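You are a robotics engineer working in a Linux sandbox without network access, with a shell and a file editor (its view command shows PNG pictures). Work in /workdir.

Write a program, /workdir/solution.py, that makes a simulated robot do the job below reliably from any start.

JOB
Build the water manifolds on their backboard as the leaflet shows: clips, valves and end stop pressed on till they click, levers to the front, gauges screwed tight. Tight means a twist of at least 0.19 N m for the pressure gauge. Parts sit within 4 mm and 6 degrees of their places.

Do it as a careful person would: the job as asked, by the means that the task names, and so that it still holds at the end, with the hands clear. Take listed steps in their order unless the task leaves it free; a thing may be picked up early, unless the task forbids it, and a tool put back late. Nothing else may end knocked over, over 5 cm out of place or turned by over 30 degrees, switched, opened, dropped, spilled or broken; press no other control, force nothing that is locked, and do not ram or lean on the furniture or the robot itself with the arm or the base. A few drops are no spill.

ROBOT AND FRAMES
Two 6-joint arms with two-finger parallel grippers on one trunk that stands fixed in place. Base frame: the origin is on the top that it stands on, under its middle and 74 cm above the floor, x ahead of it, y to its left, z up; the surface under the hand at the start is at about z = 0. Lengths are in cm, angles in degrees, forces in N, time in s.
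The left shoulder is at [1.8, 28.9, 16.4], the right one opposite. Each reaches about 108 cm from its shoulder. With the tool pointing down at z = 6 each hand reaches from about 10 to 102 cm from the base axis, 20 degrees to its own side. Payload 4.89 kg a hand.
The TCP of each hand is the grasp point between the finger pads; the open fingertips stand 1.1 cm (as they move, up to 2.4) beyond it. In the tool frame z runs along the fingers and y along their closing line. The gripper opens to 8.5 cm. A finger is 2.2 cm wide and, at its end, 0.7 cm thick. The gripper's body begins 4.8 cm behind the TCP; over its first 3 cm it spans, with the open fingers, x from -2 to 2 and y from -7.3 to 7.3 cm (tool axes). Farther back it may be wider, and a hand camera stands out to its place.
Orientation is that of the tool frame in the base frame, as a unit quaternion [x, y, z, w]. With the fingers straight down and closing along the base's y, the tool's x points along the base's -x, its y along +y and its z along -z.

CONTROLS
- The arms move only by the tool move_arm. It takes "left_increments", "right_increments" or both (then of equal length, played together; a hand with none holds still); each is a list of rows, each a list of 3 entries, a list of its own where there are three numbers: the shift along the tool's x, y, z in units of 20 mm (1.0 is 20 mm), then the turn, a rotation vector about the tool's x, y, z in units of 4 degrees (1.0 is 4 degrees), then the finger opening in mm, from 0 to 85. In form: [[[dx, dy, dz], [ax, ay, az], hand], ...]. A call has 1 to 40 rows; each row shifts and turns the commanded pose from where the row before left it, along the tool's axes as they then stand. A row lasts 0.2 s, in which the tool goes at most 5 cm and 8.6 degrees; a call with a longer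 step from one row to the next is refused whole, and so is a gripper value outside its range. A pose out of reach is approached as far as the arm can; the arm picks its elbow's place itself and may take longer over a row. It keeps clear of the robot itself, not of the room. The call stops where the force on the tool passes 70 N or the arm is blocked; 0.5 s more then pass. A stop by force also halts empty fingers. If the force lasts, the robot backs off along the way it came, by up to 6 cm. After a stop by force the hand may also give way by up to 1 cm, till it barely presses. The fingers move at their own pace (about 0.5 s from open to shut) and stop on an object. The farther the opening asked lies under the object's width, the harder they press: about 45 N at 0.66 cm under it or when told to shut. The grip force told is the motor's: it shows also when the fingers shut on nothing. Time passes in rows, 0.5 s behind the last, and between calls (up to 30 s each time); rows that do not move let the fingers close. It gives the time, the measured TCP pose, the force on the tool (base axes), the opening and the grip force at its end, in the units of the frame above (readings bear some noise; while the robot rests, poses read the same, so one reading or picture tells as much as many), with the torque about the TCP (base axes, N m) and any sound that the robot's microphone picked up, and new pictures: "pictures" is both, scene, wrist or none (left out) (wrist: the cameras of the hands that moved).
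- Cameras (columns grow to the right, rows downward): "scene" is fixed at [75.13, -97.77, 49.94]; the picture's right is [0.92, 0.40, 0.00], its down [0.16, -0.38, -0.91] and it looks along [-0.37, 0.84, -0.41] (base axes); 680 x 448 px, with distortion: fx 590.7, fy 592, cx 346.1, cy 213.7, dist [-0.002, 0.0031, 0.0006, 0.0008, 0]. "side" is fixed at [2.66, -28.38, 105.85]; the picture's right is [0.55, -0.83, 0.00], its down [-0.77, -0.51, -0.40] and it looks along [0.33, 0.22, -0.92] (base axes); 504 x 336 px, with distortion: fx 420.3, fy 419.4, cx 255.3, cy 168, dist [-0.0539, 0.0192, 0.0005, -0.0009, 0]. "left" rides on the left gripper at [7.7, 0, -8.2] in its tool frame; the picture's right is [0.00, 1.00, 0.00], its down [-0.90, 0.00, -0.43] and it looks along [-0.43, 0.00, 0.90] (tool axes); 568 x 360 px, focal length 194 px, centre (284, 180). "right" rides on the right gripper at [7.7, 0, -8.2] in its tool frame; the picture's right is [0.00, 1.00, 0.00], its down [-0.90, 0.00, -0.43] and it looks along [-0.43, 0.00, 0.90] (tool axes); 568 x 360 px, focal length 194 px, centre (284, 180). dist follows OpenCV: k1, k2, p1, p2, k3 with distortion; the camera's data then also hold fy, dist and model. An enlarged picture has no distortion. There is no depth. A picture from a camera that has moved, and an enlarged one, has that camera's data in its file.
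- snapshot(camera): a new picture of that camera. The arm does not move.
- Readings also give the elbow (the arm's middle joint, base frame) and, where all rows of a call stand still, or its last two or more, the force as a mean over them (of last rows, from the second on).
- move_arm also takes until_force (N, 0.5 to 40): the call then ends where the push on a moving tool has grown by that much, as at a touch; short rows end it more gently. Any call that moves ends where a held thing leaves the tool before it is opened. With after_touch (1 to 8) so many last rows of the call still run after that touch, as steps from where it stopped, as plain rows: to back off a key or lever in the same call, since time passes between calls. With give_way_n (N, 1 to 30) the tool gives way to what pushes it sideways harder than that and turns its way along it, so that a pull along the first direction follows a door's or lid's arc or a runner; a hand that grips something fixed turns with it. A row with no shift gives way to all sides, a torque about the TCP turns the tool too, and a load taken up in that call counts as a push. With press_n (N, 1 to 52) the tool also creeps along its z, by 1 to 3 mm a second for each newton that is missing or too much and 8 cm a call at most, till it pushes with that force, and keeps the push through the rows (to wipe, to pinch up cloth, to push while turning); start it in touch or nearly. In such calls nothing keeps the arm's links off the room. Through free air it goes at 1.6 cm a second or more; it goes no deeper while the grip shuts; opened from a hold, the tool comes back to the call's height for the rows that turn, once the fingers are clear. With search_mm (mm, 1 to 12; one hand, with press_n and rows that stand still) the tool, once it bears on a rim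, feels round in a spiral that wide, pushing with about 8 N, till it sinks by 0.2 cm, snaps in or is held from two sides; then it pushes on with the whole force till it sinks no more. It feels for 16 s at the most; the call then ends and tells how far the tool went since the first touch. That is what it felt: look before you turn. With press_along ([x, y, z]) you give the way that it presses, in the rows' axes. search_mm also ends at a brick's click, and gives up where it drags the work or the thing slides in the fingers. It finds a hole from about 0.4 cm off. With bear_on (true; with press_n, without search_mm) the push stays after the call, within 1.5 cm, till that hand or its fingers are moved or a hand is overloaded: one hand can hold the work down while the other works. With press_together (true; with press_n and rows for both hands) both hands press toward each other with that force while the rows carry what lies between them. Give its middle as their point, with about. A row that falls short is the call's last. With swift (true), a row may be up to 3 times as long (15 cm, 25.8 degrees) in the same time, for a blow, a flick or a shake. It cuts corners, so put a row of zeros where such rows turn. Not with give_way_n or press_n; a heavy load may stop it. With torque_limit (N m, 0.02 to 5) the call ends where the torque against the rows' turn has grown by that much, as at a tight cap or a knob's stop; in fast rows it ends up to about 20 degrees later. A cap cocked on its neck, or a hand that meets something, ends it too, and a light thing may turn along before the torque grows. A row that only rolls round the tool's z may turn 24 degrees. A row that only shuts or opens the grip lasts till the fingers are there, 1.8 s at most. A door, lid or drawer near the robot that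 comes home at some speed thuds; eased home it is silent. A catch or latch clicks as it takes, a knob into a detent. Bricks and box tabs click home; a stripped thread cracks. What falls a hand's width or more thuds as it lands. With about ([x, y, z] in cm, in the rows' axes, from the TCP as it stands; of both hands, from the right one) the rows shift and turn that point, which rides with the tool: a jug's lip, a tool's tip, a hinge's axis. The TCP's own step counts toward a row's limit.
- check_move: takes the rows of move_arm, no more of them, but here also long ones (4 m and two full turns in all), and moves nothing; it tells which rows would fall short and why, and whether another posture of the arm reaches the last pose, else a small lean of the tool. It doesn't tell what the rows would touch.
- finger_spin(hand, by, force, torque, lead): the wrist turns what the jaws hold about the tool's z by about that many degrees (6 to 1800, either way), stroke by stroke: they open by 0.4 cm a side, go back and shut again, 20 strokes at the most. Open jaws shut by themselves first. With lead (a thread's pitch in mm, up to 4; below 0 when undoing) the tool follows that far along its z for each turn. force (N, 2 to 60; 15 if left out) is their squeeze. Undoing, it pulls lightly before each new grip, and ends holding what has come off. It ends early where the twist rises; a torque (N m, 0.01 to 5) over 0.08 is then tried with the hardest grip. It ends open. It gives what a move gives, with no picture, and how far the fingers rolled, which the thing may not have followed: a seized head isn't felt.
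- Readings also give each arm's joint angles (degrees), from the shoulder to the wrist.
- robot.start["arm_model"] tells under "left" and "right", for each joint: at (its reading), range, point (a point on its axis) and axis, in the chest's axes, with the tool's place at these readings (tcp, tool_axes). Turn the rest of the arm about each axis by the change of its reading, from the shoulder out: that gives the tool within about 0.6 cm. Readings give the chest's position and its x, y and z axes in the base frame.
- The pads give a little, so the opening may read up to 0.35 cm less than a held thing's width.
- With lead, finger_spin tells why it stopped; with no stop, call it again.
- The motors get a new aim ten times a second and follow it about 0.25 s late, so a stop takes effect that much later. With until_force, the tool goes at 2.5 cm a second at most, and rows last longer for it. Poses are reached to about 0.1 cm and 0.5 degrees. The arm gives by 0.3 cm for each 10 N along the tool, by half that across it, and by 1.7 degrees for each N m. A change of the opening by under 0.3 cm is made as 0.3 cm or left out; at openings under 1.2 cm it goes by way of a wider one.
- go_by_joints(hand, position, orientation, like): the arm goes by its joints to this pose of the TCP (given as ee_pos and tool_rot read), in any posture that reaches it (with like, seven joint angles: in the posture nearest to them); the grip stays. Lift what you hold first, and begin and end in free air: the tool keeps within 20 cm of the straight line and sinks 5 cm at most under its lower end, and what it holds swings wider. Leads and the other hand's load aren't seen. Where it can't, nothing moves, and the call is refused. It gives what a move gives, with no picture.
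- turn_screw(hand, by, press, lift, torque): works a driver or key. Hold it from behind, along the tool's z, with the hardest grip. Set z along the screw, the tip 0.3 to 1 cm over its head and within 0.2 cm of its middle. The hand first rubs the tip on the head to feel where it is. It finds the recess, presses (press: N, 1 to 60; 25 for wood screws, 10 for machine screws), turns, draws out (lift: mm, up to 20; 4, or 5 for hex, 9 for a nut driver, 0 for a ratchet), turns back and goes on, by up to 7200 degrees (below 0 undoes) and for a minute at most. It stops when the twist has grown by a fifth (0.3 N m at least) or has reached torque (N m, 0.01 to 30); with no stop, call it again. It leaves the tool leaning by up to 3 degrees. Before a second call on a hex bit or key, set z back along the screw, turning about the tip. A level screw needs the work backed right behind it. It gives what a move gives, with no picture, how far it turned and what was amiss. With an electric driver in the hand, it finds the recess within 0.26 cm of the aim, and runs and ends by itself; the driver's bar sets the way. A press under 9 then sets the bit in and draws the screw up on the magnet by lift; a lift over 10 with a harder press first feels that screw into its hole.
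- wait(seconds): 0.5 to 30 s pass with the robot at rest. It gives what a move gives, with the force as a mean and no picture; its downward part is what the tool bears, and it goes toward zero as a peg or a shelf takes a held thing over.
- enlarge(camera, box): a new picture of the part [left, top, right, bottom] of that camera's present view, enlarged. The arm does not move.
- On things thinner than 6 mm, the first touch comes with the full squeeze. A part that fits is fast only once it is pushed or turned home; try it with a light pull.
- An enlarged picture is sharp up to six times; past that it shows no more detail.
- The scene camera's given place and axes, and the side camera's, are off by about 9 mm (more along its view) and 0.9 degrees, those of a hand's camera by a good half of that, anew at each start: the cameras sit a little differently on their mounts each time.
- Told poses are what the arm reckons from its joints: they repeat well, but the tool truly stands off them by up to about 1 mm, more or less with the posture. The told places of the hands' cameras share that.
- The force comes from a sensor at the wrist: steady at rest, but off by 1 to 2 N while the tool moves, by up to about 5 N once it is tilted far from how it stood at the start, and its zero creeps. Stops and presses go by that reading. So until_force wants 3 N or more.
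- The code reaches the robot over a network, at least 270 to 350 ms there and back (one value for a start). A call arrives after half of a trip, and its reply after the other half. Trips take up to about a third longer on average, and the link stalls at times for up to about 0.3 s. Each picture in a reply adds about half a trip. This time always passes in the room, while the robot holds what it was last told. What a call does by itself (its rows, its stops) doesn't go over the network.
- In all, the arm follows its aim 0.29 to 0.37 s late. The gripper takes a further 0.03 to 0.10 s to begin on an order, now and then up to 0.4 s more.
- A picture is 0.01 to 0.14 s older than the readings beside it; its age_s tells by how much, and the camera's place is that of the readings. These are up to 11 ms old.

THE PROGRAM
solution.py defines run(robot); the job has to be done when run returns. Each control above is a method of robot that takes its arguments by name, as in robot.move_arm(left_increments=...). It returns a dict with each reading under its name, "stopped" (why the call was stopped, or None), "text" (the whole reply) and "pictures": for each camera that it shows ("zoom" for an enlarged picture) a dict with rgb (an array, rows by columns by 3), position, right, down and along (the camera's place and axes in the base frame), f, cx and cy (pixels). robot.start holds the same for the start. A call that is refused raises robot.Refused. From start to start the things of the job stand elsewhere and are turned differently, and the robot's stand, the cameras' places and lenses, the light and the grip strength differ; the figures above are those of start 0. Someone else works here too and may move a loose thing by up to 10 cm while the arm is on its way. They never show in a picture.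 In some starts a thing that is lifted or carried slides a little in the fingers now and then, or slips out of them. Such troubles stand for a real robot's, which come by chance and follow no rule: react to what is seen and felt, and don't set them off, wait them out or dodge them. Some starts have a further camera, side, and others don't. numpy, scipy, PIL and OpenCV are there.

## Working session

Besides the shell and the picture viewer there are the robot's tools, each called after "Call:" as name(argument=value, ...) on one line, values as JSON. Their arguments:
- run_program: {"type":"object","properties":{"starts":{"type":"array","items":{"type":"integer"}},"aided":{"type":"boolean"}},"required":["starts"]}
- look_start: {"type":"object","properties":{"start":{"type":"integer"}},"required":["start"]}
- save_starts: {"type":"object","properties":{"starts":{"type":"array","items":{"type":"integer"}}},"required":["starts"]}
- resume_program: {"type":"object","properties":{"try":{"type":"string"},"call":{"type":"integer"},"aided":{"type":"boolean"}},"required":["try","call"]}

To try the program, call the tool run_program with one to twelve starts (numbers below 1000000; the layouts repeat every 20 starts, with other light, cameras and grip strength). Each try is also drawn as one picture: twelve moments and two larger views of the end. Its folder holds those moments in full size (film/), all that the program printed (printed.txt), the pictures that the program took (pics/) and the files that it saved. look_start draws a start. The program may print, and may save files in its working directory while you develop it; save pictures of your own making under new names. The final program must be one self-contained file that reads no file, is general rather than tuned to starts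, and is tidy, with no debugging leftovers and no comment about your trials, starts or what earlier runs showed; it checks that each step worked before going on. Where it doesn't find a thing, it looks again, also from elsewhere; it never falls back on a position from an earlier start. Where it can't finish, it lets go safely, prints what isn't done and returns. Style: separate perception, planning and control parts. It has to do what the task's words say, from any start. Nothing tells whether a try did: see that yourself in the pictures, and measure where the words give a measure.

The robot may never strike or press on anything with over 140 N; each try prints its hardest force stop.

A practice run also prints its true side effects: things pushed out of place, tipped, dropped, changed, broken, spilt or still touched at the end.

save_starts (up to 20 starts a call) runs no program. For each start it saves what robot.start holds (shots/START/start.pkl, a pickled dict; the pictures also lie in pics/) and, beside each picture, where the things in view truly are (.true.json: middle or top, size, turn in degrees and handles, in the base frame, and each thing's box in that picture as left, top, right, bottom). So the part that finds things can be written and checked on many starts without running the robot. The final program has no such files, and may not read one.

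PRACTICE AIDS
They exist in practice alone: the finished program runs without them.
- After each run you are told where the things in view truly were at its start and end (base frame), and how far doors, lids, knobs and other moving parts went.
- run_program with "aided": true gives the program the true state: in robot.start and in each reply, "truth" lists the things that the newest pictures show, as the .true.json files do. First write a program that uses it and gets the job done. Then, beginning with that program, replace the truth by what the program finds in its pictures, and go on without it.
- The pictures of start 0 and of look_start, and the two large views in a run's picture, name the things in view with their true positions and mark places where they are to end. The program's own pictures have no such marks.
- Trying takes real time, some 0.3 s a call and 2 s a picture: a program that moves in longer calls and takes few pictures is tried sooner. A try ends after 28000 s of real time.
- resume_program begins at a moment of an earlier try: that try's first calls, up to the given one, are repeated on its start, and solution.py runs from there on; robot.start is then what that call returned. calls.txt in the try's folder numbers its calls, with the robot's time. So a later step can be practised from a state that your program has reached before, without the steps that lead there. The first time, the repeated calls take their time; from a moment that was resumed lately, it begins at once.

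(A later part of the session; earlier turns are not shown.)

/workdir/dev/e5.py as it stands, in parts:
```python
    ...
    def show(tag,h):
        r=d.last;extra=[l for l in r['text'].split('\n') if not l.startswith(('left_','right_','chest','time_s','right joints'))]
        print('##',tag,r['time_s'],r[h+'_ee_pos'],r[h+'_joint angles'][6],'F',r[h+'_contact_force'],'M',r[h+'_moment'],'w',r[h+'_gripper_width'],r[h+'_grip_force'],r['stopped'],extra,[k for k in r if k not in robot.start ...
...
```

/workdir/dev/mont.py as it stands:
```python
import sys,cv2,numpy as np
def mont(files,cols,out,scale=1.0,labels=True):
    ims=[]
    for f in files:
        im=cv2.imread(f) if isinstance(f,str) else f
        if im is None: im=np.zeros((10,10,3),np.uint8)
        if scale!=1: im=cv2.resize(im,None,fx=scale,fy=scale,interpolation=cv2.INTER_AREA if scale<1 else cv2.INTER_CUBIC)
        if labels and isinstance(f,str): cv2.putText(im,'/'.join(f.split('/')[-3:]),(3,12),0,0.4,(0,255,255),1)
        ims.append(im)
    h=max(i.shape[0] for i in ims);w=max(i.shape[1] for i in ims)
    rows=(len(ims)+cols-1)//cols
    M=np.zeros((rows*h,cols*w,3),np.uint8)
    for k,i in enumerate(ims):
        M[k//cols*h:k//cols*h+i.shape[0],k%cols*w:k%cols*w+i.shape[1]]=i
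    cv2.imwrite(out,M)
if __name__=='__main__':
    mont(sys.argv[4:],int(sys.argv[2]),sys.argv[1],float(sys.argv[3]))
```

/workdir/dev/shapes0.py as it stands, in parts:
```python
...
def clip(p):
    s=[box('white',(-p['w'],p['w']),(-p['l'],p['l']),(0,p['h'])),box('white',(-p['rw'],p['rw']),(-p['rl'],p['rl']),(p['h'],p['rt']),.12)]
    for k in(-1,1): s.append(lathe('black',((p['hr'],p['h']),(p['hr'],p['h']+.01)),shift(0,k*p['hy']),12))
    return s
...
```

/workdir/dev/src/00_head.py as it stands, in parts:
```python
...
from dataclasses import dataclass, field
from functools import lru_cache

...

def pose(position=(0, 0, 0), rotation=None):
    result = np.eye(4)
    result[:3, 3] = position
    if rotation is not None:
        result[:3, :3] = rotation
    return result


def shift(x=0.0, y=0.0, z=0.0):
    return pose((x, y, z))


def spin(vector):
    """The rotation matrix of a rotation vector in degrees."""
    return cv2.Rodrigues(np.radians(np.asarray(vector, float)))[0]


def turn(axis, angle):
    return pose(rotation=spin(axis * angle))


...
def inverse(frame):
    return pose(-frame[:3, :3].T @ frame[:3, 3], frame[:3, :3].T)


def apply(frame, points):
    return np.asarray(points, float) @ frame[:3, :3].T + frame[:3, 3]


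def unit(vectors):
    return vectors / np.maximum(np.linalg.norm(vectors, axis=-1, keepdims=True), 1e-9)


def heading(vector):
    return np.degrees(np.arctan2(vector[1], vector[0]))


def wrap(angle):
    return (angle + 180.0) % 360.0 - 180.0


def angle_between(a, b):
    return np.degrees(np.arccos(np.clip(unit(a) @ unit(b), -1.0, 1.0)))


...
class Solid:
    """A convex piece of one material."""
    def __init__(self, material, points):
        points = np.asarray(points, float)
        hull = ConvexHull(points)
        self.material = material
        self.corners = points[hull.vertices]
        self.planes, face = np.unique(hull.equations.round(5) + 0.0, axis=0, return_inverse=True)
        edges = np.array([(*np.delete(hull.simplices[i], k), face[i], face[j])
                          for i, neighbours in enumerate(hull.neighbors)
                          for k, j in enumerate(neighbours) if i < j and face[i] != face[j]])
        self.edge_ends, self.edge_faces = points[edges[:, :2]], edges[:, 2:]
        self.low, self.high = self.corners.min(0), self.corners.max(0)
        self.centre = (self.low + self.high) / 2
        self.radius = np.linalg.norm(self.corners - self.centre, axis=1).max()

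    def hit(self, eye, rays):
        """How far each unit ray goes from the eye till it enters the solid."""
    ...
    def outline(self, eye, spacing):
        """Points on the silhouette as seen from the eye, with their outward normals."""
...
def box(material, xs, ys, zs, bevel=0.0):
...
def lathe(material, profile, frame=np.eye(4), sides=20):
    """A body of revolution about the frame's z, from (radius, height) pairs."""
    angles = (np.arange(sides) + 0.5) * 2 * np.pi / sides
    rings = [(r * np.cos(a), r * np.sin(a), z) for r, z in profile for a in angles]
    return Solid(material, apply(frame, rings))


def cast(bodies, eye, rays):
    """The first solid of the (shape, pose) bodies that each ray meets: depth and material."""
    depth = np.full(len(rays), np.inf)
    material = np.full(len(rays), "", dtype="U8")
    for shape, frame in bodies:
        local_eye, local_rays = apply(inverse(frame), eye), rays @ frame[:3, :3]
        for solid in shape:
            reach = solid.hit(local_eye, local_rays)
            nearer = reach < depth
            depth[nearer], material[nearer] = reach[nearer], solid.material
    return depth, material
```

View /workdir/v/a.png

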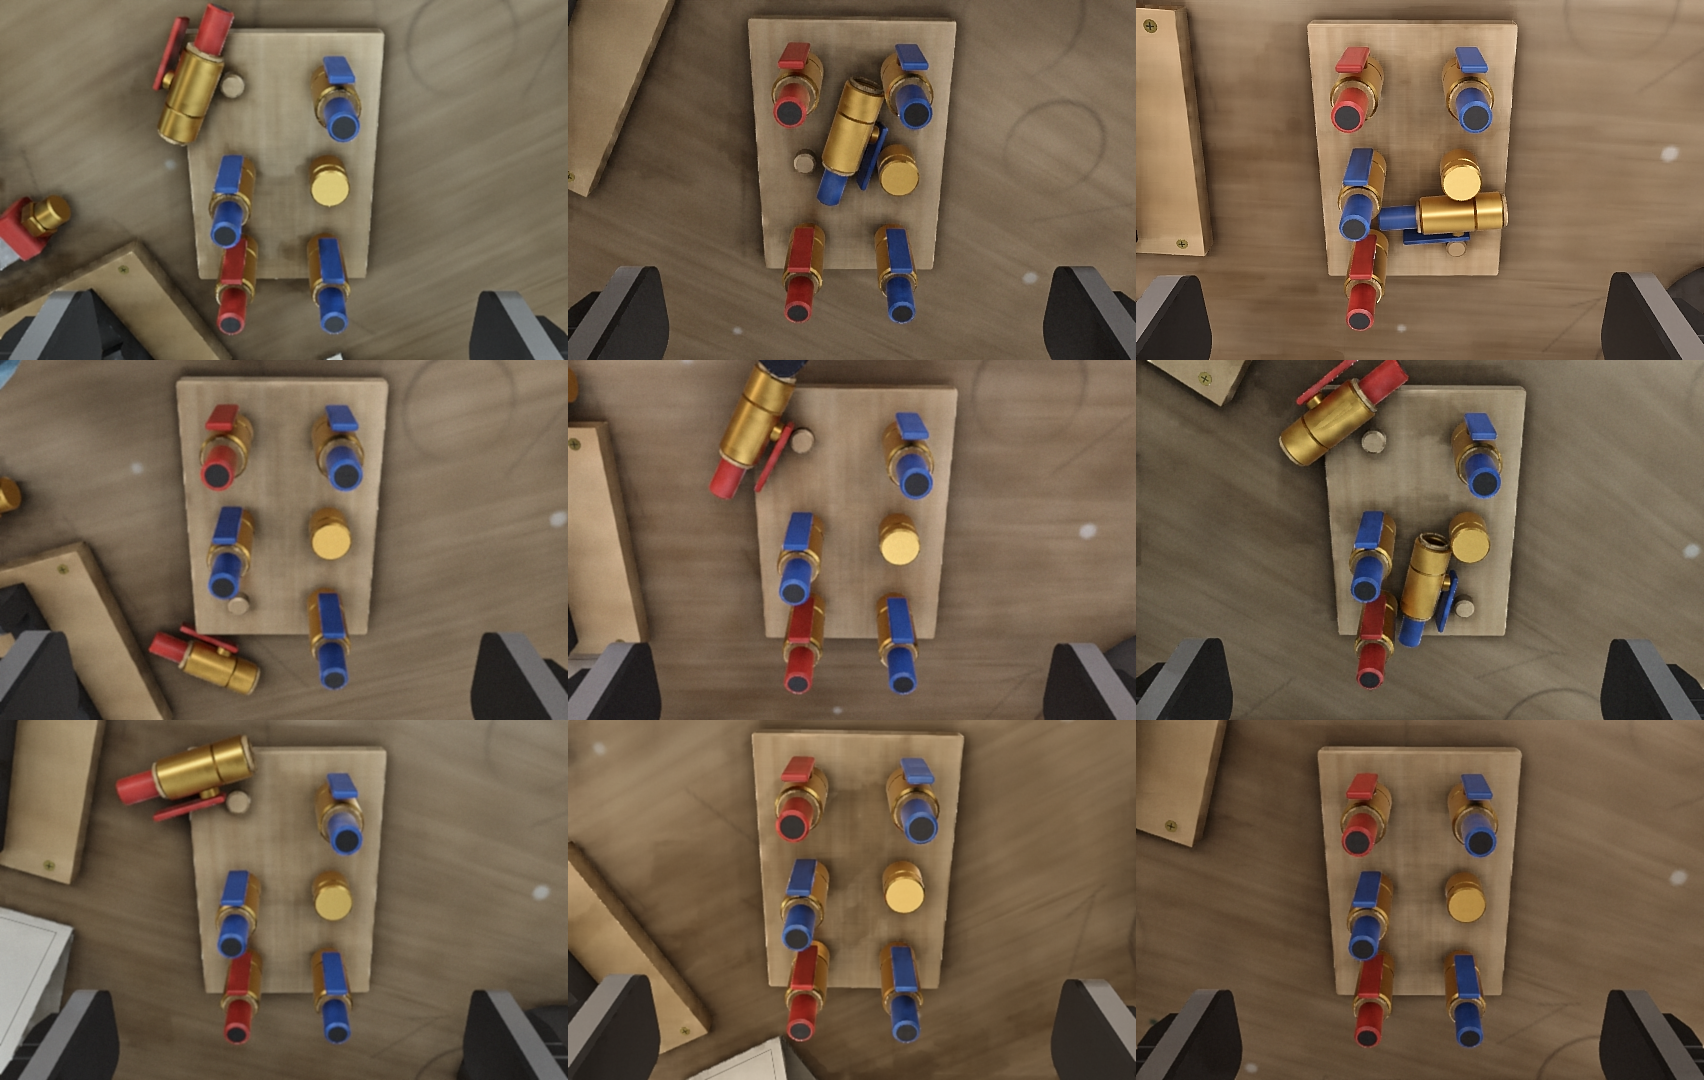

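View /workdir/v/b.png

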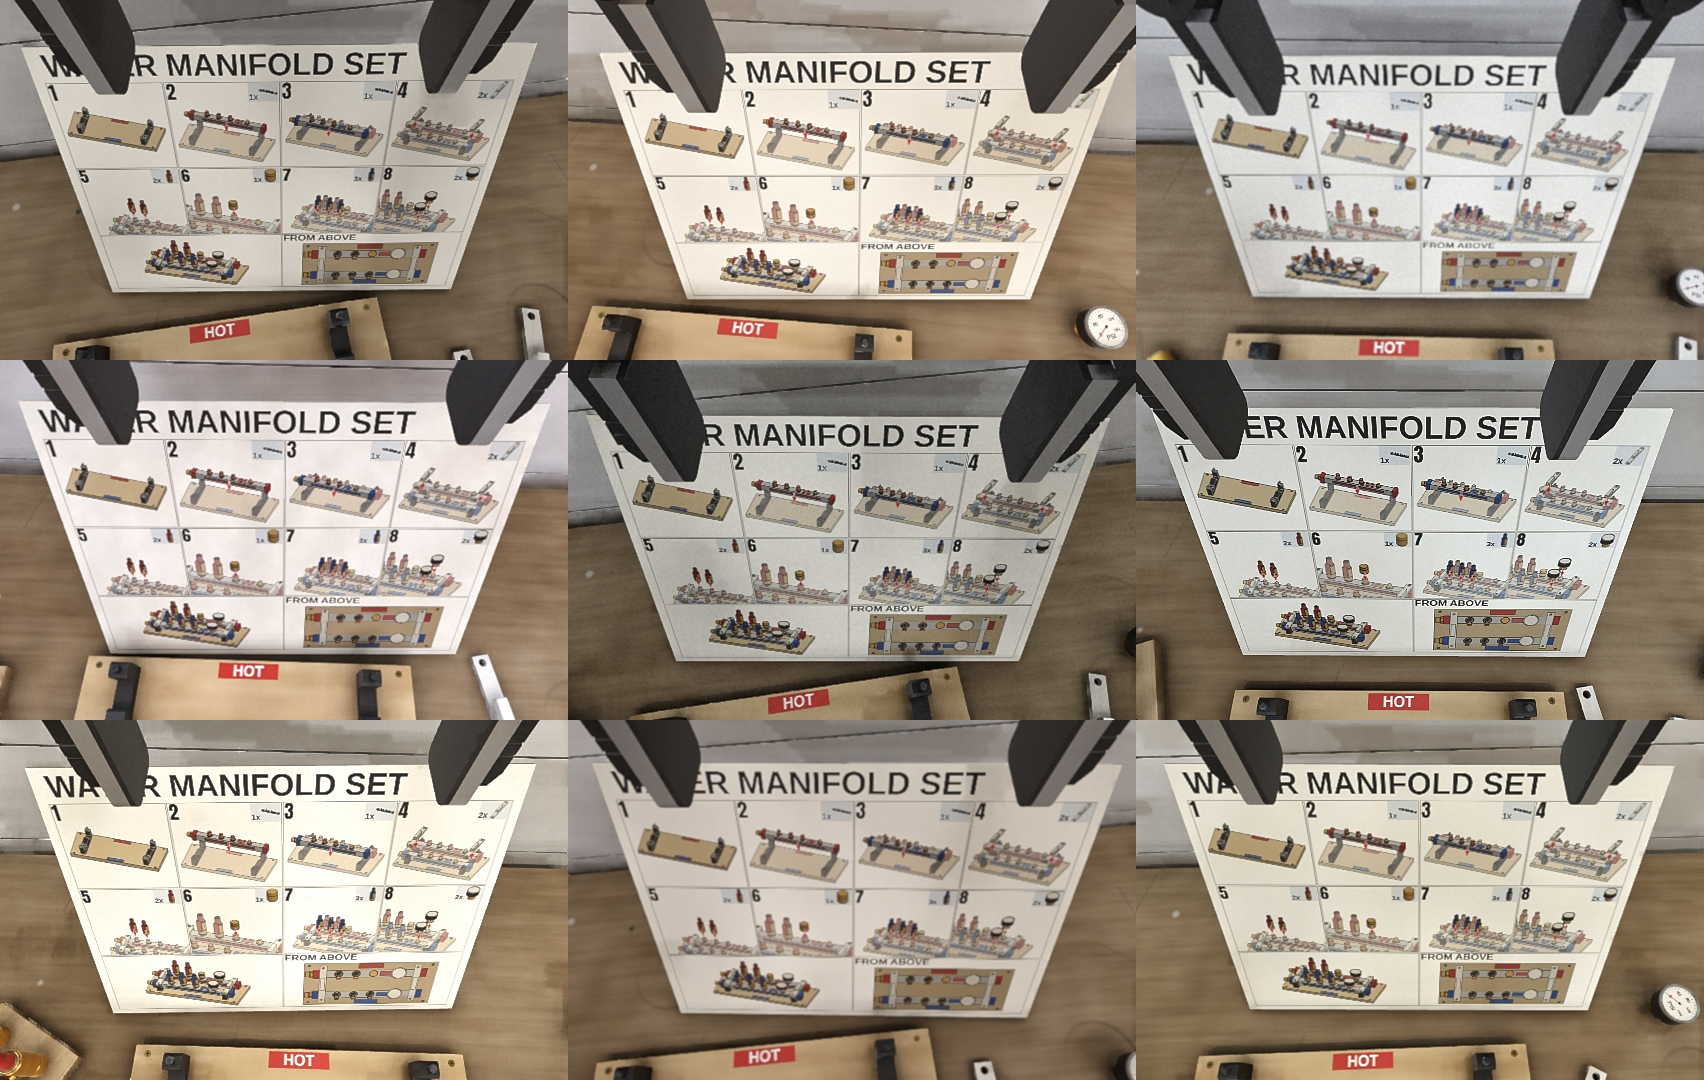

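```bash
cd /workdir; cat > dev/src/10_models.py <<'E'


# ======================================================================================
# Models
# ======================================================================================

SLAB = 1.8                                   # thickness of the backboard and of the valve block
SADDLE_Y = {"red": 4.25, "blue": -4.25}      # the board's +y is its back, the inlets point to -x
SADDLE_X, SADDLE_Z, CLIP_Z = 13.5, 2.9, 6.0
STUB_X, PORT_X = (-9.0, -4.0, 1.0), 8.3
STUB_SEAT, PORT_SEAT = 3.6, 3.6              # above the manifold's underside
PEGS = tuple(itertools.product((-3.0, 3.0), (-6.0, 0.0, 6.0)))
WALL_Y = 36.0                                # the back of the bench, behind the board's middle
ANY_YAW = tuple(range(0, 360, 15))


@dataclass(frozen=True)
class Grip:
    """How a part is held from above to be mounted."""
    tips: tuple          # where the middle between the fingertips lies in the part's frame
    yaws: tuple          # the headings that the camera's side of the hand may take in that frame
    width: float


@dataclass(frozen=True, eq=False)
class Kind:
    """A sort of thing: its shape, how it shows in a picture, how it rests and how it is held."""
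    name: str
    shape: tuple
    anchor: tuple                # a point in a piece that is seen from above, and its colours
    grain: float                 # the step of the search for it
    rests: tuple = (np.eye(4),)  # its poses at rest on a level top, upright first
    round: bool = False
    grip: Grip = None
    pinches: tuple = ()          # points by which it can be taken when it isn't upright


@dataclass(eq=False)
class Thing:
    kind: Kind
    pose: np.ndarray
    score: float = 1.0

    @property
    def body(self):
        return self.kind.shape, self.pose

    @property
    def centre(self):
        return apply(self.pose, bounds(self.kind.shape)[0])

    @property
    def radius(self):
        return bounds(self.kind.shape)[1]

    @property
    def lean(self):
        return angle_between(self.pose[:3, 2], Z)


def resting(shape, *turns):
    """The poses in which the shape, turned in these ways, just touches the plane z = 0."""
    return tuple(shift(z=-apply(way, corners(shape))[:, 2].min()) @ way for way in (np.eye(4), *turns))


def board_kind():
    shape = [box("wood", (-19, 19), (-8.5, 8.5), (0, SLAB)),
             box("blue", (-3.5, 3.5), (-8.2, -6.4), (SLAB, SLAB + 0.02)),
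             box("red", (-3.5, 3.5), (6.4, 8.2), (SLAB, SLAB + 0.02))]
    for x in (-SADDLE_X, SADDLE_X):
        xs = (x - 1, x + 1)
        shape += [box("black", xs, (-7.4, 7.4), (SLAB, 3.2)), box("black", xs, (-2.75, 2.75), (3.2, 4.43))]
        for side in (-1, 1):
            section = ((5.7, 3.2), (5.7, 5.5), (6.0, 5.95), (7.4, 5.95), (7.4, 3.2))
            shape += [Solid("black", [(end, side * y, z) for end in xs for y, z in section]),
                      lathe("black", ((0.43, 5.95), (0.43, 7.0), (0.3, 7.2)), shift(x, side * 6.55), 10)]
    return Kind("backboard", tuple(shape), ((0, -7.3, SLAB), ("blue",)), 0.6)


def manifold_kind(name, colour):
    inlet = shift(z=1.7) @ turn(Y, -90)
    shape = [box("white", (-14.6, 14.6), (-1.4, 1.4), (0.3, 3.1), 0.1),
             box(colour, (-16.3, -14.6), (-1.7, 1.7), (0, 3.4), 0.3),
             box(colour, (14.6, 16.3), (-1.7, 1.7), (0, 3.4), 0.3),
             box(colour, (-11, 11), (-1.42, -1.4), (1.2, 2.2)),
             box(colour, (2.9, 6.3), (-0.8, 0.8), (3.1, 3.12)),
             lathe("brass", ((1.35, 16.3), (1.35, 17.2)), inlet, 6),
             lathe("brass", ((1.05, 17.2), (1.05, 18.6)), inlet, 12),
             lathe("brass", ((1.17, 3.1), (1.17, 3.5)), shift(PORT_X), 6),
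             lathe("brass", ((0.57, 3.5), (0.57, 4.85)), shift(PORT_X), 12)]
    for x in STUB_X:
        shape += [lathe("brass", ((1.17, 3.1), (1.17, 3.55)), shift(x), 6),
                  lathe("copper", ((0.8, 3.55), (0.8, 5.3), (0.68, 5.5)), shift(x), 14)]
    shape = tuple(shape)
    return Kind(name, shape, ((15.45, 0, 1.7), (colour,)), 0.5, resting(shape, turn(X, 90), turn(X, -90)),
                grip=Grip((-1.5, 0, 1.0), (0, 180), 2.8), pinches=((-4.0, 0, 4.1), (1.0, 0, 4.1)))


def clip_kind():
    shape = (box("white", (-1, 1), (-7.4, 7.4), (0, 0.8)),
             box("white", (-0.69, 0.69), (-2.45, 2.45), (0.8, 2.2), 0.1),
             *(lathe("black", ((0.46, 0.8), (0.46, 0.81)), shift(y=y), 12) for y in (-6.55, 6.55)))
    return Kind("clip", shape, ((0, 0, 0.8), ("white",)), 0.4, resting(shape, turn(Y, 90), turn(Y, 180)),
                grip=Grip((0, 0, 0.9), (90, -90), 1.35), pinches=((0, 0, 1.7),))


def valve_kind(colour):
    shape = (lathe("brass", ((1.24, 0), (1.24, 5.7), (1.05, 6.0))),
             lathe(colour, ((0.79, 6.0), (0.79, 8.3), (0.72, 8.4))),
             lathe("black", ((0.58, 8.4), (0.58, 8.41)), sides=14),
             lathe("brass", ((0.5, 1.1), (0.5, 1.77)), shift(z=3.1) @ turn(X, 90), 8),
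             box(colour, (-0.62, 0.62), (-2.12, -1.77), (2.5, 7.05), 0.06))
    lying = [turn(X, 90) @ turn(Z, roll) for roll in (72, -72)]
    return Kind(colour + " valve", shape, ((0, 0, 7.4), (colour,)), 0.3, resting(shape, *lying),
                grip=Grip((0, 0, 6.1), (-90, 90), 1.55),
                pinches=tuple((0, 0, z) for z in (4.0, 3.4, 4.6, 5.2, 1.1)))


def stop_kind():
    shape = (lathe("brass", ((1.24, 0), (1.24, 2.85), (1.12, 3.0))),)
    return Kind("end stop", shape, ((0, 0, 1.5), ("brass",)), 0.35, resting(shape, turn(X, 90)), round=True,
                grip=Grip((0, 0, 1.0), ANY_YAW, 2.5), pinches=((0, 0, 1.5),))


def gauge_kind():
    shape = (lathe("brass", ((1.25, 0), (1.25, 1.3)), sides=12),
             lathe("brass", ((0.8, 1.3), (0.8, 2.1)), sides=12),
             lathe("black", ((2.2, 2.1), (2.2, 4.0)), sides=28),
             lathe("steel", ((2.23, 4.0), (2.23, 4.24)), sides=28),
             lathe("white", ((1.94, 4.24), (1.94, 4.25)), sides=28))
    return Kind("gauge", shape, ((0, 0, 3.6), ("white", "black")), 0.4,
                resting(shape, turn(X, 90), turn(X, 66), turn(X, 180)), round=True,
                grip=Grip((0, 0, 2.5), ANY_YAW, 4.4), pinches=((0, 0, 3.1),))


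def block_kind():
    shape = (box("wood", (-6.25, 6.25), (-9, 9), (0, SLAB)),
             *(lathe("peg", ((0.62, SLAB), (0.62, 2.8)), shift(x, y), 10) for x, y in PEGS))
    return Kind("valve block", shape, ((0, 0, SLAB), ()), 0.5)


def leaflet_kind():
    section = ((-9.65, 0), (7.6, 26.5), (7.7, 26.4), (-9.5, 0))
    shape = (Solid("white", [(x, y, z) for x in (-21, 21) for y, z in section]),)
    return Kind("leaflet", shape, ((0, -3.1, 10), ("white",)), 1.5)


BOARD, BLOCK, LEAFLET = board_kind(), block_kind(), leaflet_kind()
MANIFOLD = {"red": manifold_kind("hot manifold", "red"), "blue": manifold_kind("cold manifold", "blue")}
VALVE = {colour: valve_kind(colour) for colour in ("red", "blue")}
CLIP, STOP, GAUGE = clip_kind(), stop_kind(), gauge_kind()
KIT = {MANIFOLD["red"]: 1, MANIFOLD["blue"]: 1, VALVE["red"]: 2, VALVE["blue"]: 3, CLIP: 2, GAUGE: 2, STOP: 1}

TRUNK = (lathe("black", ((6.0, 0), (6.0, 14))), box("black", (-14, 2), (-5, 5), (10, 70)),
         *(lathe("black", ((8.5, 0), (8.5, 24)), shift(6, y)) for y in (-42, 42)))


def tip_reach(opening):
    """How far the fingertips stand beyond the TCP: they swing on links as the gripper shuts."""
    return np.sqrt(5.715 ** 2 - (opening / 2 - 0.55) ** 2) - 3.255


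def finger_boxes(opening):
    """The pads, their backs and the links as (xs, ys, zs) spans in the tool frame."""
    gap, tip = opening / 2, tip_reach(opening)
    finger = ((1.1, 0.7, 3.75, 0.0), (0.8, 1.3, 4.4, 0.5), (1.4, 3.4, 7.5, 4.3))
    return [((-x, x), sorted((side * gap, side * (gap + y))), (tip - back, tip - front))
            for side in (-1, 1) for x, y, back, front in finger]


def palm_box(opening):
    half = max(6.3, opening / 2 + 3.4)
    return (-2, 2), (-half, half), (-10, -4.8)


def hand_boxes(opening, camera):
    """Boxes round the whole hand with its wrist, its plug and its camera."""
    return [*finger_boxes(opening), palm_box(opening), ((-4, 4), (-4, 4), (-32, -9.7)),
            ((-5.5, 0), (-1.8, 1.8), (-13, -8.0)), ((0, camera[0] + 2.4), (-1.5, 1.5), (-14, camera[2] + 0.3))]


@lru_cache(maxsize=None)
def gripper_shape(opening):
    """What a hand's camera sees of its own gripper."""
    return tuple(box("gripper", *spans) for spans in (*finger_boxes(opening), palm_box(opening)))
E
python3 - <<'E'
import re
p='/workdir/dev/src/00_head.py';s=open(p).read()
s=s.replace("from functools import lru_cache","from functools import cached_property, lru_cache")
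i=s.index("def cast(")
s=s[:i]+'''@lru_cache(maxsize=None)
def corners(shape):
    return np.vstack([solid.corners for solid in shape])


@lru_cache(maxsize=None)
def bounds(shape):
    """The middle and the radius of a ball round a shape, which is a tuple of solids."""
    points = corners(shape)
    centre = (points.min(0) + points.max(0)) / 2
    return centre, np.linalg.norm(points - centre, axis=1).max()


def cast(bodies, eye, rays):
    """The first solid of the (shape, pose) bodies that each ray meets: depth and material."""
    depth = np.full(len(rays), np.inf)
    material = np.full(len(rays), "", dtype="U8")
    for shape, frame in bodies:
        centre, radius = bounds(shape)
        offset = apply(frame, centre) - eye
        if not np.any(offset @ offset - (rays @ offset) ** 2 < radius ** 2):
            continue
        local_eye, local_rays = apply(inverse(frame), eye), rays @ frame[:3, :3]
        for solid in shape:
            reach = solid.hit(local_eye, local_rays)
            nearer = reach < depth
            depth[nearer], material[nearer] = reach[nearer], solid.material
    return depth, material
'''
open(p,'w').write(s)
E
cat > dev/build.sh <<'E'
#!/bin/bash
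# dev/core2.py = all sources (for offline tests); solution.py = sources (+ dev wrapper with "dev")
cd /workdir; cat dev/src/*.py > dev/sol.py
if [ "$1" = dev ]; then cat dev/sol.py dev/wrap.py > solution.py; elif [ "$1" = final ]; then cp dev/sol.py solution.py; fi
E
chmod +x dev/build.sh; dev/build.sh
cat > /tmp/a.py <<'E'
import sys;sys.path.insert(0,'/workdir/dev')
import pickle,numpy as np,cv2
from mont import mont
S=[102,103,108,112,114,117,119,105,115,109]
np.set_printoptions(precision=3,suppress=True,linewidth=170)
# chroma scatter, coloured by the pixel's own colour
ims=[]
for s in S:
    L=pickle.load(open(f'runs/009_start{s}/log.pkl','rb'))
    px=np.vstack([cv2.GaussianBlur(L[k]['pic']['rgb'],(0,0),1).reshape(-1,3) for k in(2,9,14)]).astype(float)
    t=px.sum(1)+20;u=(px[:,0]-px[:,1])/t;v=(px[:,1]-px[:,2])/t
    H,_,_=np.histogram2d(-v,u,bins=(300,300),range=((-.45,.3),(-.25,.5)))
    im=cv2.applyColorMap((np.clip(np.log1p(H)/7,0,1)*255).astype('u1'),cv2.COLORMAP_INFERNO)
    for g in np.arange(-.4,.5,.1):
        x=int((g+.25)*400);y=int((.45-g)*400)
        if 0<=x<300: im[::5,x]=255 if abs(g)<.01 else 110
        if 0<=y<300: im[y,::5]=255 if abs(g)<.01 else 110
    cv2.putText(im,'%d med %d'%(s,np.median(t)/3),(3,12),0,.4,(0,255,0));ims.append(im)
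mont(ims,5,'v/a.png')
E
python3 /tmp/a.py
```

```text
(no output)
```

View /workdir/v/a.png

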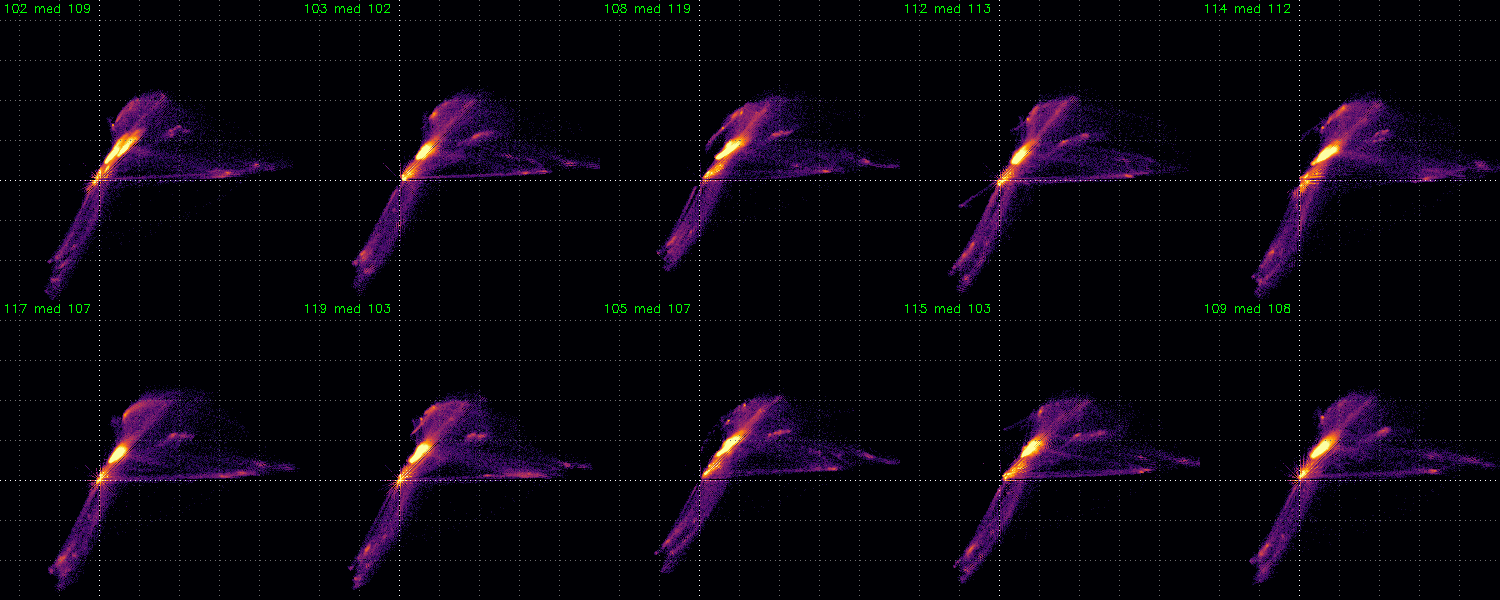

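```bash
cd /workdir; cat > dev/src/20_perception.py <<'E'


# ======================================================================================
# Perception
# ======================================================================================

COLOURS = ("red", "blue", "brass", "copper", "white", "black")
FLAT = (2.0, 2.0, 0, 0, 0, 15.0)             # how far a fit may stray: x, y, z, and turns about them
LOOSE = (2.0, 2.0, 1.5, 10.0, 10.0, 15.0)
SURE, DOUBTFUL = 0.5, 0.35                   # scores at which a thing is believed and given up


def ramp(values, low, high):
    return np.clip((values - low) / (high - low), 0, 1)


def colour_index(materials):
    """For each material its colour map; the last map is blank, for those without one."""
    return np.array([COLOURS.index(m) if m in COLOURS else len(COLOURS) for m in materials], int)


def camera_pose(picture):
    axes = np.column_stack([picture["right"], picture["down"], picture["along"]])
    return pose(picture["position"], Rotation.from_matrix(axes).as_matrix())


class View:
    """A picture of a hand's camera, with the place from which it was taken."""

    def __init__(self, picture, tool, opening, mount):
        self.rgb, self.focal = picture["rgb"], picture["f"]
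        self.middle = np.array([picture["cx"], picture["cy"]]) - 0.5
        self.tool, self.gripper = tool, (gripper_shape(round(max(opening, 0.0), 1)), tool)
        self.set_mount(mount)

    def set_mount(self, mount):
        self.camera = self.tool @ mount
        self.eye = self.camera[:3, 3]

    @cached_property
    def tones(self):
        return cv2.GaussianBlur(np.sqrt(self.rgb.astype(np.float32) / 255), (0, 0), 0.8)

    @cached_property
    def colours(self):
        """For each pixel, how much it looks like each of the COLOURS."""
        red, green, blue = cv2.split(cv2.GaussianBlur(self.rgb.astype(np.float32), (0, 0), 0.7))
        total = red + green + blue + 20
        u, v, light = (red - green) / total, (green - blue) / total, total / 3
        chroma = np.hypot(u, v)
        brass = ramp(v - 0.35 * u, 0.08, 0.12)
        return np.dstack([ramp(u - v, 0.09, 0.2), ramp(-u - v, 0.06, 0.16), brass,
                          ramp(u, 0.11, 0.16) * ramp(v, 0.05, 0.08) * (1 - brass),
                          ramp(light / 4000 - chroma, -0.04, 0.0) * ramp(light, 65, 100),
                          ramp(-light, -85, -55) * ramp(-chroma, -0.1, -0.05), 0 * u])

    def project(self, points):
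        local = (points - self.eye) @ self.camera[:3, :3]
        return local[..., :2] / np.maximum(local[..., 2:], 0.1) * self.focal + self.middle

    def rays(self, pixels):
        slopes = (pixels - self.middle) / self.focal
        return unit(np.column_stack([slopes, np.ones(len(slopes))])) @ self.camera[:3, :3].T

    def pixel_size(self, point):
        return max((point - self.eye) @ self.camera[:3, 2], 1.0) / self.focal

    def contains(self, pixels, margin=3):
        height, width = self.rgb.shape[:2]
        return np.all((pixels > margin) & (pixels < (width - 1 - margin, height - 1 - margin)), axis=-1)

    def colour_at(self, points, index):
        height, width = self.rgb.shape[:2]
        pixels = np.clip(self.project(points) + 0.5, 0, (width - 1, height - 1)).astype(int)
        return self.colours[pixels[..., 1], pixels[..., 0], index]

    def cover(self, bodies):
        """The pixels that these bodies take up."""
        mask = np.zeros(self.rgb.shape[:2], np.uint8)
        for shape, frame in bodies:
            for solid in shape:
                points = apply(frame, solid.corners)
                if np.all((points - self.eye) @ self.camera[:3, 2] > 0.1):
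                    cv2.fillConvexPoly(mask, cv2.convexHull(self.project(points).round().astype(np.int32)), 1)
        return mask


@dataclass
class Outline:
    """Points where a piece of a shape stands against something of another material."""
    points: np.ndarray
    normals: np.ndarray
    inner: np.ndarray
    outer: np.ndarray

    def __getitem__(self, keep):
        return Outline(self.points[keep], self.normals[keep], self.inner[keep], self.outer[keep])

    def __len__(self):
        return len(self.points)


def own_outline(shape, eye, spacing, inset):
    """The outline that an eye sees of a shape standing alone, all in the shape's frame."""
    pieces = [solid.outline(eye, spacing) for solid in shape]
    points, normals = (np.vstack(part) for part in zip(*pieces))
    materials = np.repeat([solid.material for solid in shape], [len(piece[0]) for piece in pieces])
    reach = np.linalg.norm(points - eye, axis=1)
    probes = np.vstack([points - inset * normals, points + inset * normals])
    depth, met = (result.reshape(2, -1) for result in cast([(shape, np.eye(4))], eye, unit(probes - eye)))
    keep = (met[0] == materials) & (met[1] != materials) & np.all(depth > reach - 0.3 - 6 * inset, axis=0)
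    return Outline(points, normals, colour_index(materials), colour_index(met[1]))[keep]


def seen_outline(view, thing, others):
    """The part of a thing's outline that a view shows, and its share of the whole."""
    size = view.pixel_size(thing.centre)
    spacing = max(3 * size, thing.radius / 40)
    own = own_outline(thing.kind.shape, apply(inverse(thing.pose), view.eye), spacing, max(1.2 * size, 0.06))
    line = Outline(apply(thing.pose, own.points), own.normals @ thing.pose[:3, :3].T, own.inner, own.outer)
    line = line[view.contains(view.project(line.points))]
    offsets = line.points + 2 * size * line.normals - view.eye
    depth, behind = cast([view.gripper, *(other.body for other in others)], view.eye, unit(offsets))
    blends = (colour_index(behind) == line.inner) & (line.inner < len(COLOURS)) & (line.outer == len(COLOURS))
    line = line[(depth > np.linalg.norm(offsets, axis=1) - 0.4) & ~blends]
    return line, len(line) / max(len(own), 1)


def edge_offsets(view, line, reach):
    """For each outline point, by how many pixels the picture's edge lies outward of it (nan: none)."""
    pixels = view.project(line.points)
    across = unit(view.project(line.points + 0.01 * line.normals) - pixels)
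    steps = np.arange(-reach - 3, reach + 4)
    probes = (pixels[:, None] + across[:, None] * steps[:, None]).astype(np.float32)
    tones = cv2.remap(view.tones, probes[..., 0], probes[..., 1], cv2.INTER_LINEAR, borderMode=cv2.BORDER_REPLICATE)
    slope = np.linalg.norm(tones[:, 3:-1] - tones[:, 1:-3], axis=2)
    columns, rows = np.clip(probes + 0.5, 0, np.array(view.rgb.shape[1::-1]) - 1).astype(int).transpose(2, 0, 1)
    colour = view.colours[rows, columns, line.inner[:, None]]
    fading = np.clip(colour[:, :-6] - colour[:, 6:], -0.3, 1.0)
    peak = (slope[:, 1:-1] >= slope[:, 2:]) & (slope[:, 1:-1] >= slope[:, :-2]) & (slope[:, 1:-1] > 0.015)
    merit = peak * np.minimum(slope[:, 1:-1], 0.1) * (0.35 + fading) * np.exp(-(steps[3:-3] / reach) ** 2)
    best, each = merit.argmax(1), np.arange(len(line))
    before, top, after = (slope[each, best + k] for k in range(3))
    offsets = steps[3:-3][best] + np.clip(0.5 * (before - after) / (before - 2 * top + after - 1e-9), -0.5, 0.5)
    return np.where(merit.max(1) > 0, offsets, np.nan), across


def edge_misfits(view, thing, others, reach):
    """Outline points, their misfits in units of the expected scatter, and how a shift would cut those."""
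    line, _ = seen_outline(view, thing, others)
    if not len(line):
        return np.zeros((0, 3)), np.zeros(0), np.zeros((0, 3))
    size = view.pixel_size(thing.centre)
    reach = int(np.clip(reach / size, 2, 40))
    offsets, across = edge_offsets(view, line, reach)
    local = (line.points - view.eye) @ view.camera[:3, :3]
    pull = np.column_stack([across, -np.sum(across * local[:, :2], axis=1) / local[:, 2]])
    pull = (pull * view.focal / local[:, 2:]) @ view.camera[:3, :3].T
    found, scatter = np.isfinite(offsets), max(0.7, reach / 3)
    return line.points[found], offsets[found] / scatter, pull[found] / scatter


def twist_columns(points, pull, frame):
    """How the misfits answer to shifts along, and turns about, the axes of a frame."""
    moments = np.radians(np.cross(points - frame[:3, 3], pull))
    return np.hstack([pull @ frame[:3, :3], moments @ frame[:3, :3]])


def twisted(frame, twist):
    """The motion in the base frame that a twist in the given frame stands for."""
    return frame @ pose(twist[:3], spin(twist[3:])) @ inverse(frame)


def robust_step(columns, misfits, strayed, spread):
    """The least-squares step that discounts outliers and keeps the whole change within its spread."""
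    spread = np.maximum(spread, 1e-5)
    step = np.zeros(len(spread))
    for scale in (3.0, 1.5, 1.0, 1.0, 1.0):
        weighted = columns.T * (0.25 / (1 + ((misfits - columns @ step) / scale) ** 2))
        step = np.linalg.solve(weighted @ columns + np.diag(spread ** -2.0), weighted @ misfits - strayed / spread ** 2)
    return step


def fit(views, thing, others, spread=FLAT, reaches=(0.6, 0.35, 0.2, 0.12), axes=np.eye(3)):
    """A copy of the thing, moved till its outline lies on the edges in the views, with its score."""
    thing, strayed = Thing(thing.kind, thing.pose), np.zeros(6)
    for reach in reaches:
        points, misfits, pull = map(np.concatenate, zip(*(edge_misfits(v, thing, others, reach) for v in views)))
        frame = pose(thing.centre, axes)
        step = robust_step(twist_columns(points, pull, frame), misfits, strayed, np.array(spread))
        thing.pose, strayed = twisted(frame, step) @ thing.pose, strayed + step
    thing.score = agreement(views, thing, others)[0]
    return thing


def balance(index):
    """Weights for outline points that give the small patches of a colour a fair say."""
    weights = (index < len(COLOURS)) / np.sqrt(np.bincount(index)[index])
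    return weights / max(weights.sum(), 1e-9)


def agreement(views, thing, others):
    """How well the views bear out a thing's colours and edges (0 to 1), and how much of it they show."""
    scores, shares = [], []
    for view in views:
        line, share = seen_outline(view, thing, others)
        if len(line) < 8:
            continue
        size = view.pixel_size(thing.centre)
        offsets, _ = edge_offsets(view, line, int(max(3, 0.25 / size)))
        sharp = np.mean(np.abs(offsets) < max(1.2, 0.08 / size))
        inset = max(2 * size, 0.15) * line.normals
        contrast = view.colour_at(line.points - inset, line.inner) - view.colour_at(line.points + inset, line.inner)
        tinted = np.any(line.inner < len(COLOURS))
        scores.append(np.sqrt(sharp * max(contrast @ balance(line.inner), 0.0)) if tinted else sharp)
        shares.append(share)
    return (np.average(scores, weights=shares), max(shares)) if scores else (0.0, 0.0)


@lru_cache(maxsize=None)
def stencil(kind, bearing):
    """Probes inside and outside a kind's outline, as seen from one of a few rounded bearings."""
    centre, radius = bounds(kind.shape)
    eye = centre + (30 + radius) * unit(np.array(bearing) + (0.011, 0.007, 0.003))
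    line = own_outline(kind.shape, eye, kind.grain / 2, kind.grain / 3)
    chosen = np.random.default_rng(0).choice(len(line), 64, p=balance(line.inner))
    points, step = line.points[chosen], kind.grain * line.normals[chosen]
    return points - step, points + step, line.inner[chosen]


def anchor_rays(view, kind, known):
    """Rays through the pixels that have the colour of a kind's anchor and aren't accounted for."""
    step = max(kind.grain * view.focal / max(view.eye[2], 10.0), 1.0)
    mask = (view.colours[..., colour_index(kind.anchor[1])].max(2) > 0.5).astype(np.uint8)
    mask &= 1 - cv2.dilate(view.cover([view.gripper, *(thing.body for thing in known)]), np.ones((5, 5)))
    mask = cv2.morphologyEx(mask, cv2.MORPH_CLOSE, np.ones((int(4 * step) | 1,) * 2))
    grid = np.mgrid[0:mask.shape[1] - 1:step, 0:mask.shape[0] - 1:step].reshape(2, -1).T.round().astype(int)
    rays = view.rays(grid[mask[grid[:, 1], grid[:, 0]] > 0])
    return rays[rays[:, 2] < -0.3]


def proposals(view, kind, rest, rays, wanted):
    """Poses in this rest whose colours match the picture, each the best of its neighbourhood."""
    anchor = apply(rest, kind.anchor[0])
    places = view.eye + rays * ((anchor[2] - view.eye[2]) / rays[:, 2:])
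    places = places[wanted(places)]
    if not len(places):
        return []
    span = np.linalg.norm(apply(rest, corners(kind.shape))[:, :2] - anchor[:2], axis=1).max()
    turns = 1 if kind.round and abs(rest[2, 2]) > 0.99 else int(np.clip(4.5 * span / kind.grain, 30, 180))
    found = []
    for yaw in np.arange(turns) * 360 / turns:
        way = spin(Z * yaw) @ rest[:3, :3]
        origins = places - way @ kind.anchor[0]
        bearings = np.round(3 * unit(view.eye - origins - way @ bounds(kind.shape)[0]) @ way).astype(int)
        _, first, group = np.unique(bearings @ (1, 8, 64), return_index=True, return_inverse=True)
        inside, outside, index = (np.array(part) for part in zip(*(stencil(kind, tuple(b)) for b in bearings[first])))
        inside, outside, alive = inside @ way.T, outside @ way.T, np.arange(len(places))
        for probes, least in ((slice(12), 0.15), (slice(None), 0.25)):
            at, which = origins[alive, None], group[alive]
            score = np.mean(view.colour_at(at + inside[which, probes], index[which, probes])
                            - view.colour_at(at + outside[which, probes], index[which, probes]), axis=1)
            alive, score = alive[score > least], score[score > least]
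        found += [(score[k], pose(origins[alive[k]], way)) for k in np.argsort(-score)[:40]]
    return found


def detect(views, kind, known, levels=(0.0,), wanted=lambda places: np.ones(len(places), bool), most=4):
    """The things of a kind that the first view shows besides the known ones, measured in all views."""
    rays = anchor_rays(views[0], kind, known)
    guesses = sorted(((score, k, Thing(kind, frame)) for k, (level, rest) in
                      enumerate(itertools.product(levels, kind.rests))
                      for score, frame in proposals(views[0], kind, shift(z=level) @ rest, rays, wanted)),
                     key=lambda guess: -guess[0])
    tried, fitted = [], []
    for score, k, guess in guesses:
        centre = guess.centre
        rivals = [(other, rest) for other, rest, place in tried if np.linalg.norm(place - centre) < 3]
        if any(rest == k or other > score + 0.12 for other, rest in rivals):
            continue
        tried.append((score, k, centre))
        fitted.append(fit(views, guess, known, reaches=np.array([1.8, 1.0, 0.55, 0.3]) * kind.grain))
        if len(tried) >= 4 * most:
            break
    things = []
    for thing in sorted(fitted, key=lambda thing: -thing.score):
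        if agreement(views, thing, known)[1] > 0.4 and not any(overlap(thing, other) for other in things):
            things.append(thing)
    return things


def overlap(first, second):
    """Whether two sightings claim the same pixels or the same room."""
    return bool(np.any(depth_in(second, apply(first.pose, skin(first.kind.shape))) > 0.45))


def calibrate(views, board, others, mount):
    """The camera's true place on its hand and the board's pose, from views of the board all round."""
    spread, strayed = np.array([0.6, 0.6, 0.8, 0.8, 0.8, 0.8, *FLAT]), np.zeros(12)
    board = Thing(board.kind, board.pose)
    for reach in (0.5, 0.3, 0.2, 0.15, 0.12):
        columns, misfits = [], []
        for view in views:
            points, misfit, pull = edge_misfits(view, board, others, reach)
            columns.append(np.hstack([-twist_columns(points, pull, view.camera),
                                      twist_columns(points, pull, board.pose)]))
            misfits.append(misfit)
        step = robust_step(np.vstack(columns), np.concatenate(misfits), strayed, spread)
        strayed += step
        mount, board.pose = mount @ pose(step[:3], spin(step[3:6])), twisted(board.pose, step[6:]) @ board.pose
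        for view in views:
            view.set_mount(mount)
    board.score = agreement(views, board, others)[0]
    return mount, board
E
cat >> dev/src/00_head.py <<'E'


@lru_cache(maxsize=None)
def skin(shape):
    """Points spread over the surface of a shape, more closely on small pieces."""
    points = [corners(shape)]
    for solid in shape:
        spacing = np.clip(np.median(solid.high - solid.low) / 14, 0.4, 1.5)
        for a, b, c in solid.triangles:
            count = int(np.ceil(max(map(np.linalg.norm, (a - b, b - c, c - a))) / spacing))
            s, t = np.triu_indices(count + 1)
            spread = a + np.outer(s, b - a) / count + np.outer(count - t, c - a) / count
            points.append(spread[np.unique((spread / spacing).round(), axis=0, return_index=True)[1]])
    points = np.vstack(points)
    return points[np.unique((points / 0.3).round(), axis=0, return_index=True)[1]]
E
sed -i 's/        self.corners = points\[hull.vertices\]/        self.corners, self.triangles = points[hull.vertices], points[hull.simplices]/' dev/src/00_head.py
cat > /tmp/ins.py <<'E'
p='/workdir/dev/src/10_models.py';s=open(p).read()
s=s.replace('''def resting(shape''','''def depth_in(thing, points):
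    """How deep each point lies in a thing; below zero it is outside."""
    local = apply(inverse(thing.pose), points)
    return np.max([-(local @ solid.planes[:, :3].T + solid.planes[:, 3]).max(1) for solid in thing.kind.shape], axis=0)


def resting(shape''')
open(p,'w').write(s)
E
python3 /tmp/ins.py
cat > dev/data.py <<'E'
import sys;sys.path.insert(0,'/workdir/dev')
from sol import *
import pickle,time
from mont import mont
np.set_printoptions(precision=2,suppress=True,linewidth=170)
S9=[102,103,108,112,114,117,119,105,115,109]
def load9(s):
    L=pickle.load(open(f'/workdir/runs/009_start{s}/log.pkl','rb'));T=pickle.load(open(f'/workdir/runs/009_start{s}/truth.pkl','rb'))
    M={};V=[]
    for e in L:
        tool=pose(e['p'],e['R'])
        M.setdefault(e['hand'],inverse(tool)@camera_pose(e['pic']))
        V.append(View(e['pic'],tool,e['width'],M[e['hand']]));V[-1].hand=e['hand']
    return V,T,M
def draw(v,things,text=''):
    im=v.rgb[:,:,::-1].copy()
    for t in things:
        line,_=seen_outline(v,t,[o for o in things if o is not t])
        for u in v.project(line.points): cv2.circle(im,(int(round(u[0])),int(round(u[1]))),0,(0,255,0) if t.score>SURE else (255,0,255),-1)
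        u=v.project(t.centre)
        if len(line): cv2.putText(im,'%.2f'%t.score,(int(u[0])+8,int(u[1])),0,.4,(0,255,255))
    cv2.putText(im,text,(3,12),0,.45,(255,255,255))
    return im
E
dev/build.sh; cat > /tmp/a.py <<'E'
import sys;sys.path.insert(0,'/workdir/dev')
from data import *
print({k.name:len(skin(k.shape)) for k in [BOARD,BLOCK,LEAFLET,*KIT]},len(skin(TRUNK)))
for s in S9:
    V,T,M=load9(s)
    for k in(0,7):
        t=time.time();b=detect([V[k]],BOARD,[]);t1=time.time();l=detect([V[k]],LEAFLET,b[:1])
        print(s,k,[(x.pose[:2,3],round(heading(x.pose[:,0]),1),round(x.score,2)) for x in b],'%.1fs'%(t1-t),[(x.pose[:2,3],round(heading(x.pose[:,0]),1),round(x.score,2)) for x in l[:2]],'%.1fs'%(time.time()-t1))
E
python3 /tmp/a.py 2>&1 | sed 's/np.float64//g;s/array//g'
```

```text
{'backboard': 4107, 'valve block': 1252, 'leaflet': 1347, 'hot manifold': 4022, 'cold manifold': 4022, 'red valve': 811, 'blue valve': 811, 'clip': 783, 'gauge': 920, 'end stop': 308} 8901
Traceback (most recent call last):
  File "/tmp/a.py", line 7, in <module>
    t=time.time();b=detect([V[k]],BOARD,[]);t1=time.time();l=detect([V[k]],LEAFLET,b[:1])
                                                             ~~~~~~^^^^^^^^^^^^^^^^^^^^^^
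  File "/workdir/dev/sol.py", line 654, in detect
    guesses = sorted(((score, k, Thing(kind, frame)) for k, (level, rest) in
  File "/workdir/dev/sol.py", line 656, in <genexpr>
    for score, frame in proposals(views[0], kind, shift(z=level) @ rest, rays, wanted)),
                        ~~~~~~~~~^^^^^^^^^^^^^^^^^^^^^^^^^^^^^^^^^^^^^^^^^^^^^^^^^^^^^
  File "/workdir/dev/sol.py", line 640, in proposals
    inside, outside, index = (np.(part) for part in zip(*(stencil(kind, tuple(b)) for b in bearings[first])))
                                                         ~~~^^^^^^^^^^^^^^^^^^^^^^^^^^^^^^^^^^^^^^^^^^^^^^^^^^^^^
  File "/workdir/dev/sol.py", line 640, in <genexpr>
    inside, outside, index = (np.(part) for part in zip(*(stencil(kind, tuple(b)) for b in bearings[first])))
                                                               ~~~~~~~^^^^^^^^^^^^^^^^
  File "/workdir/dev/sol.py", line 609, in stencil
    chosen = np.random.default_rng(0).choice(len(line), 64, p=balance(line.inner))
  File "numpy/random/_generator.pyx", line 864, in numpy.random._generator.Generator.choice
ValueError: a must be a positive integer unless no samples are taken
```

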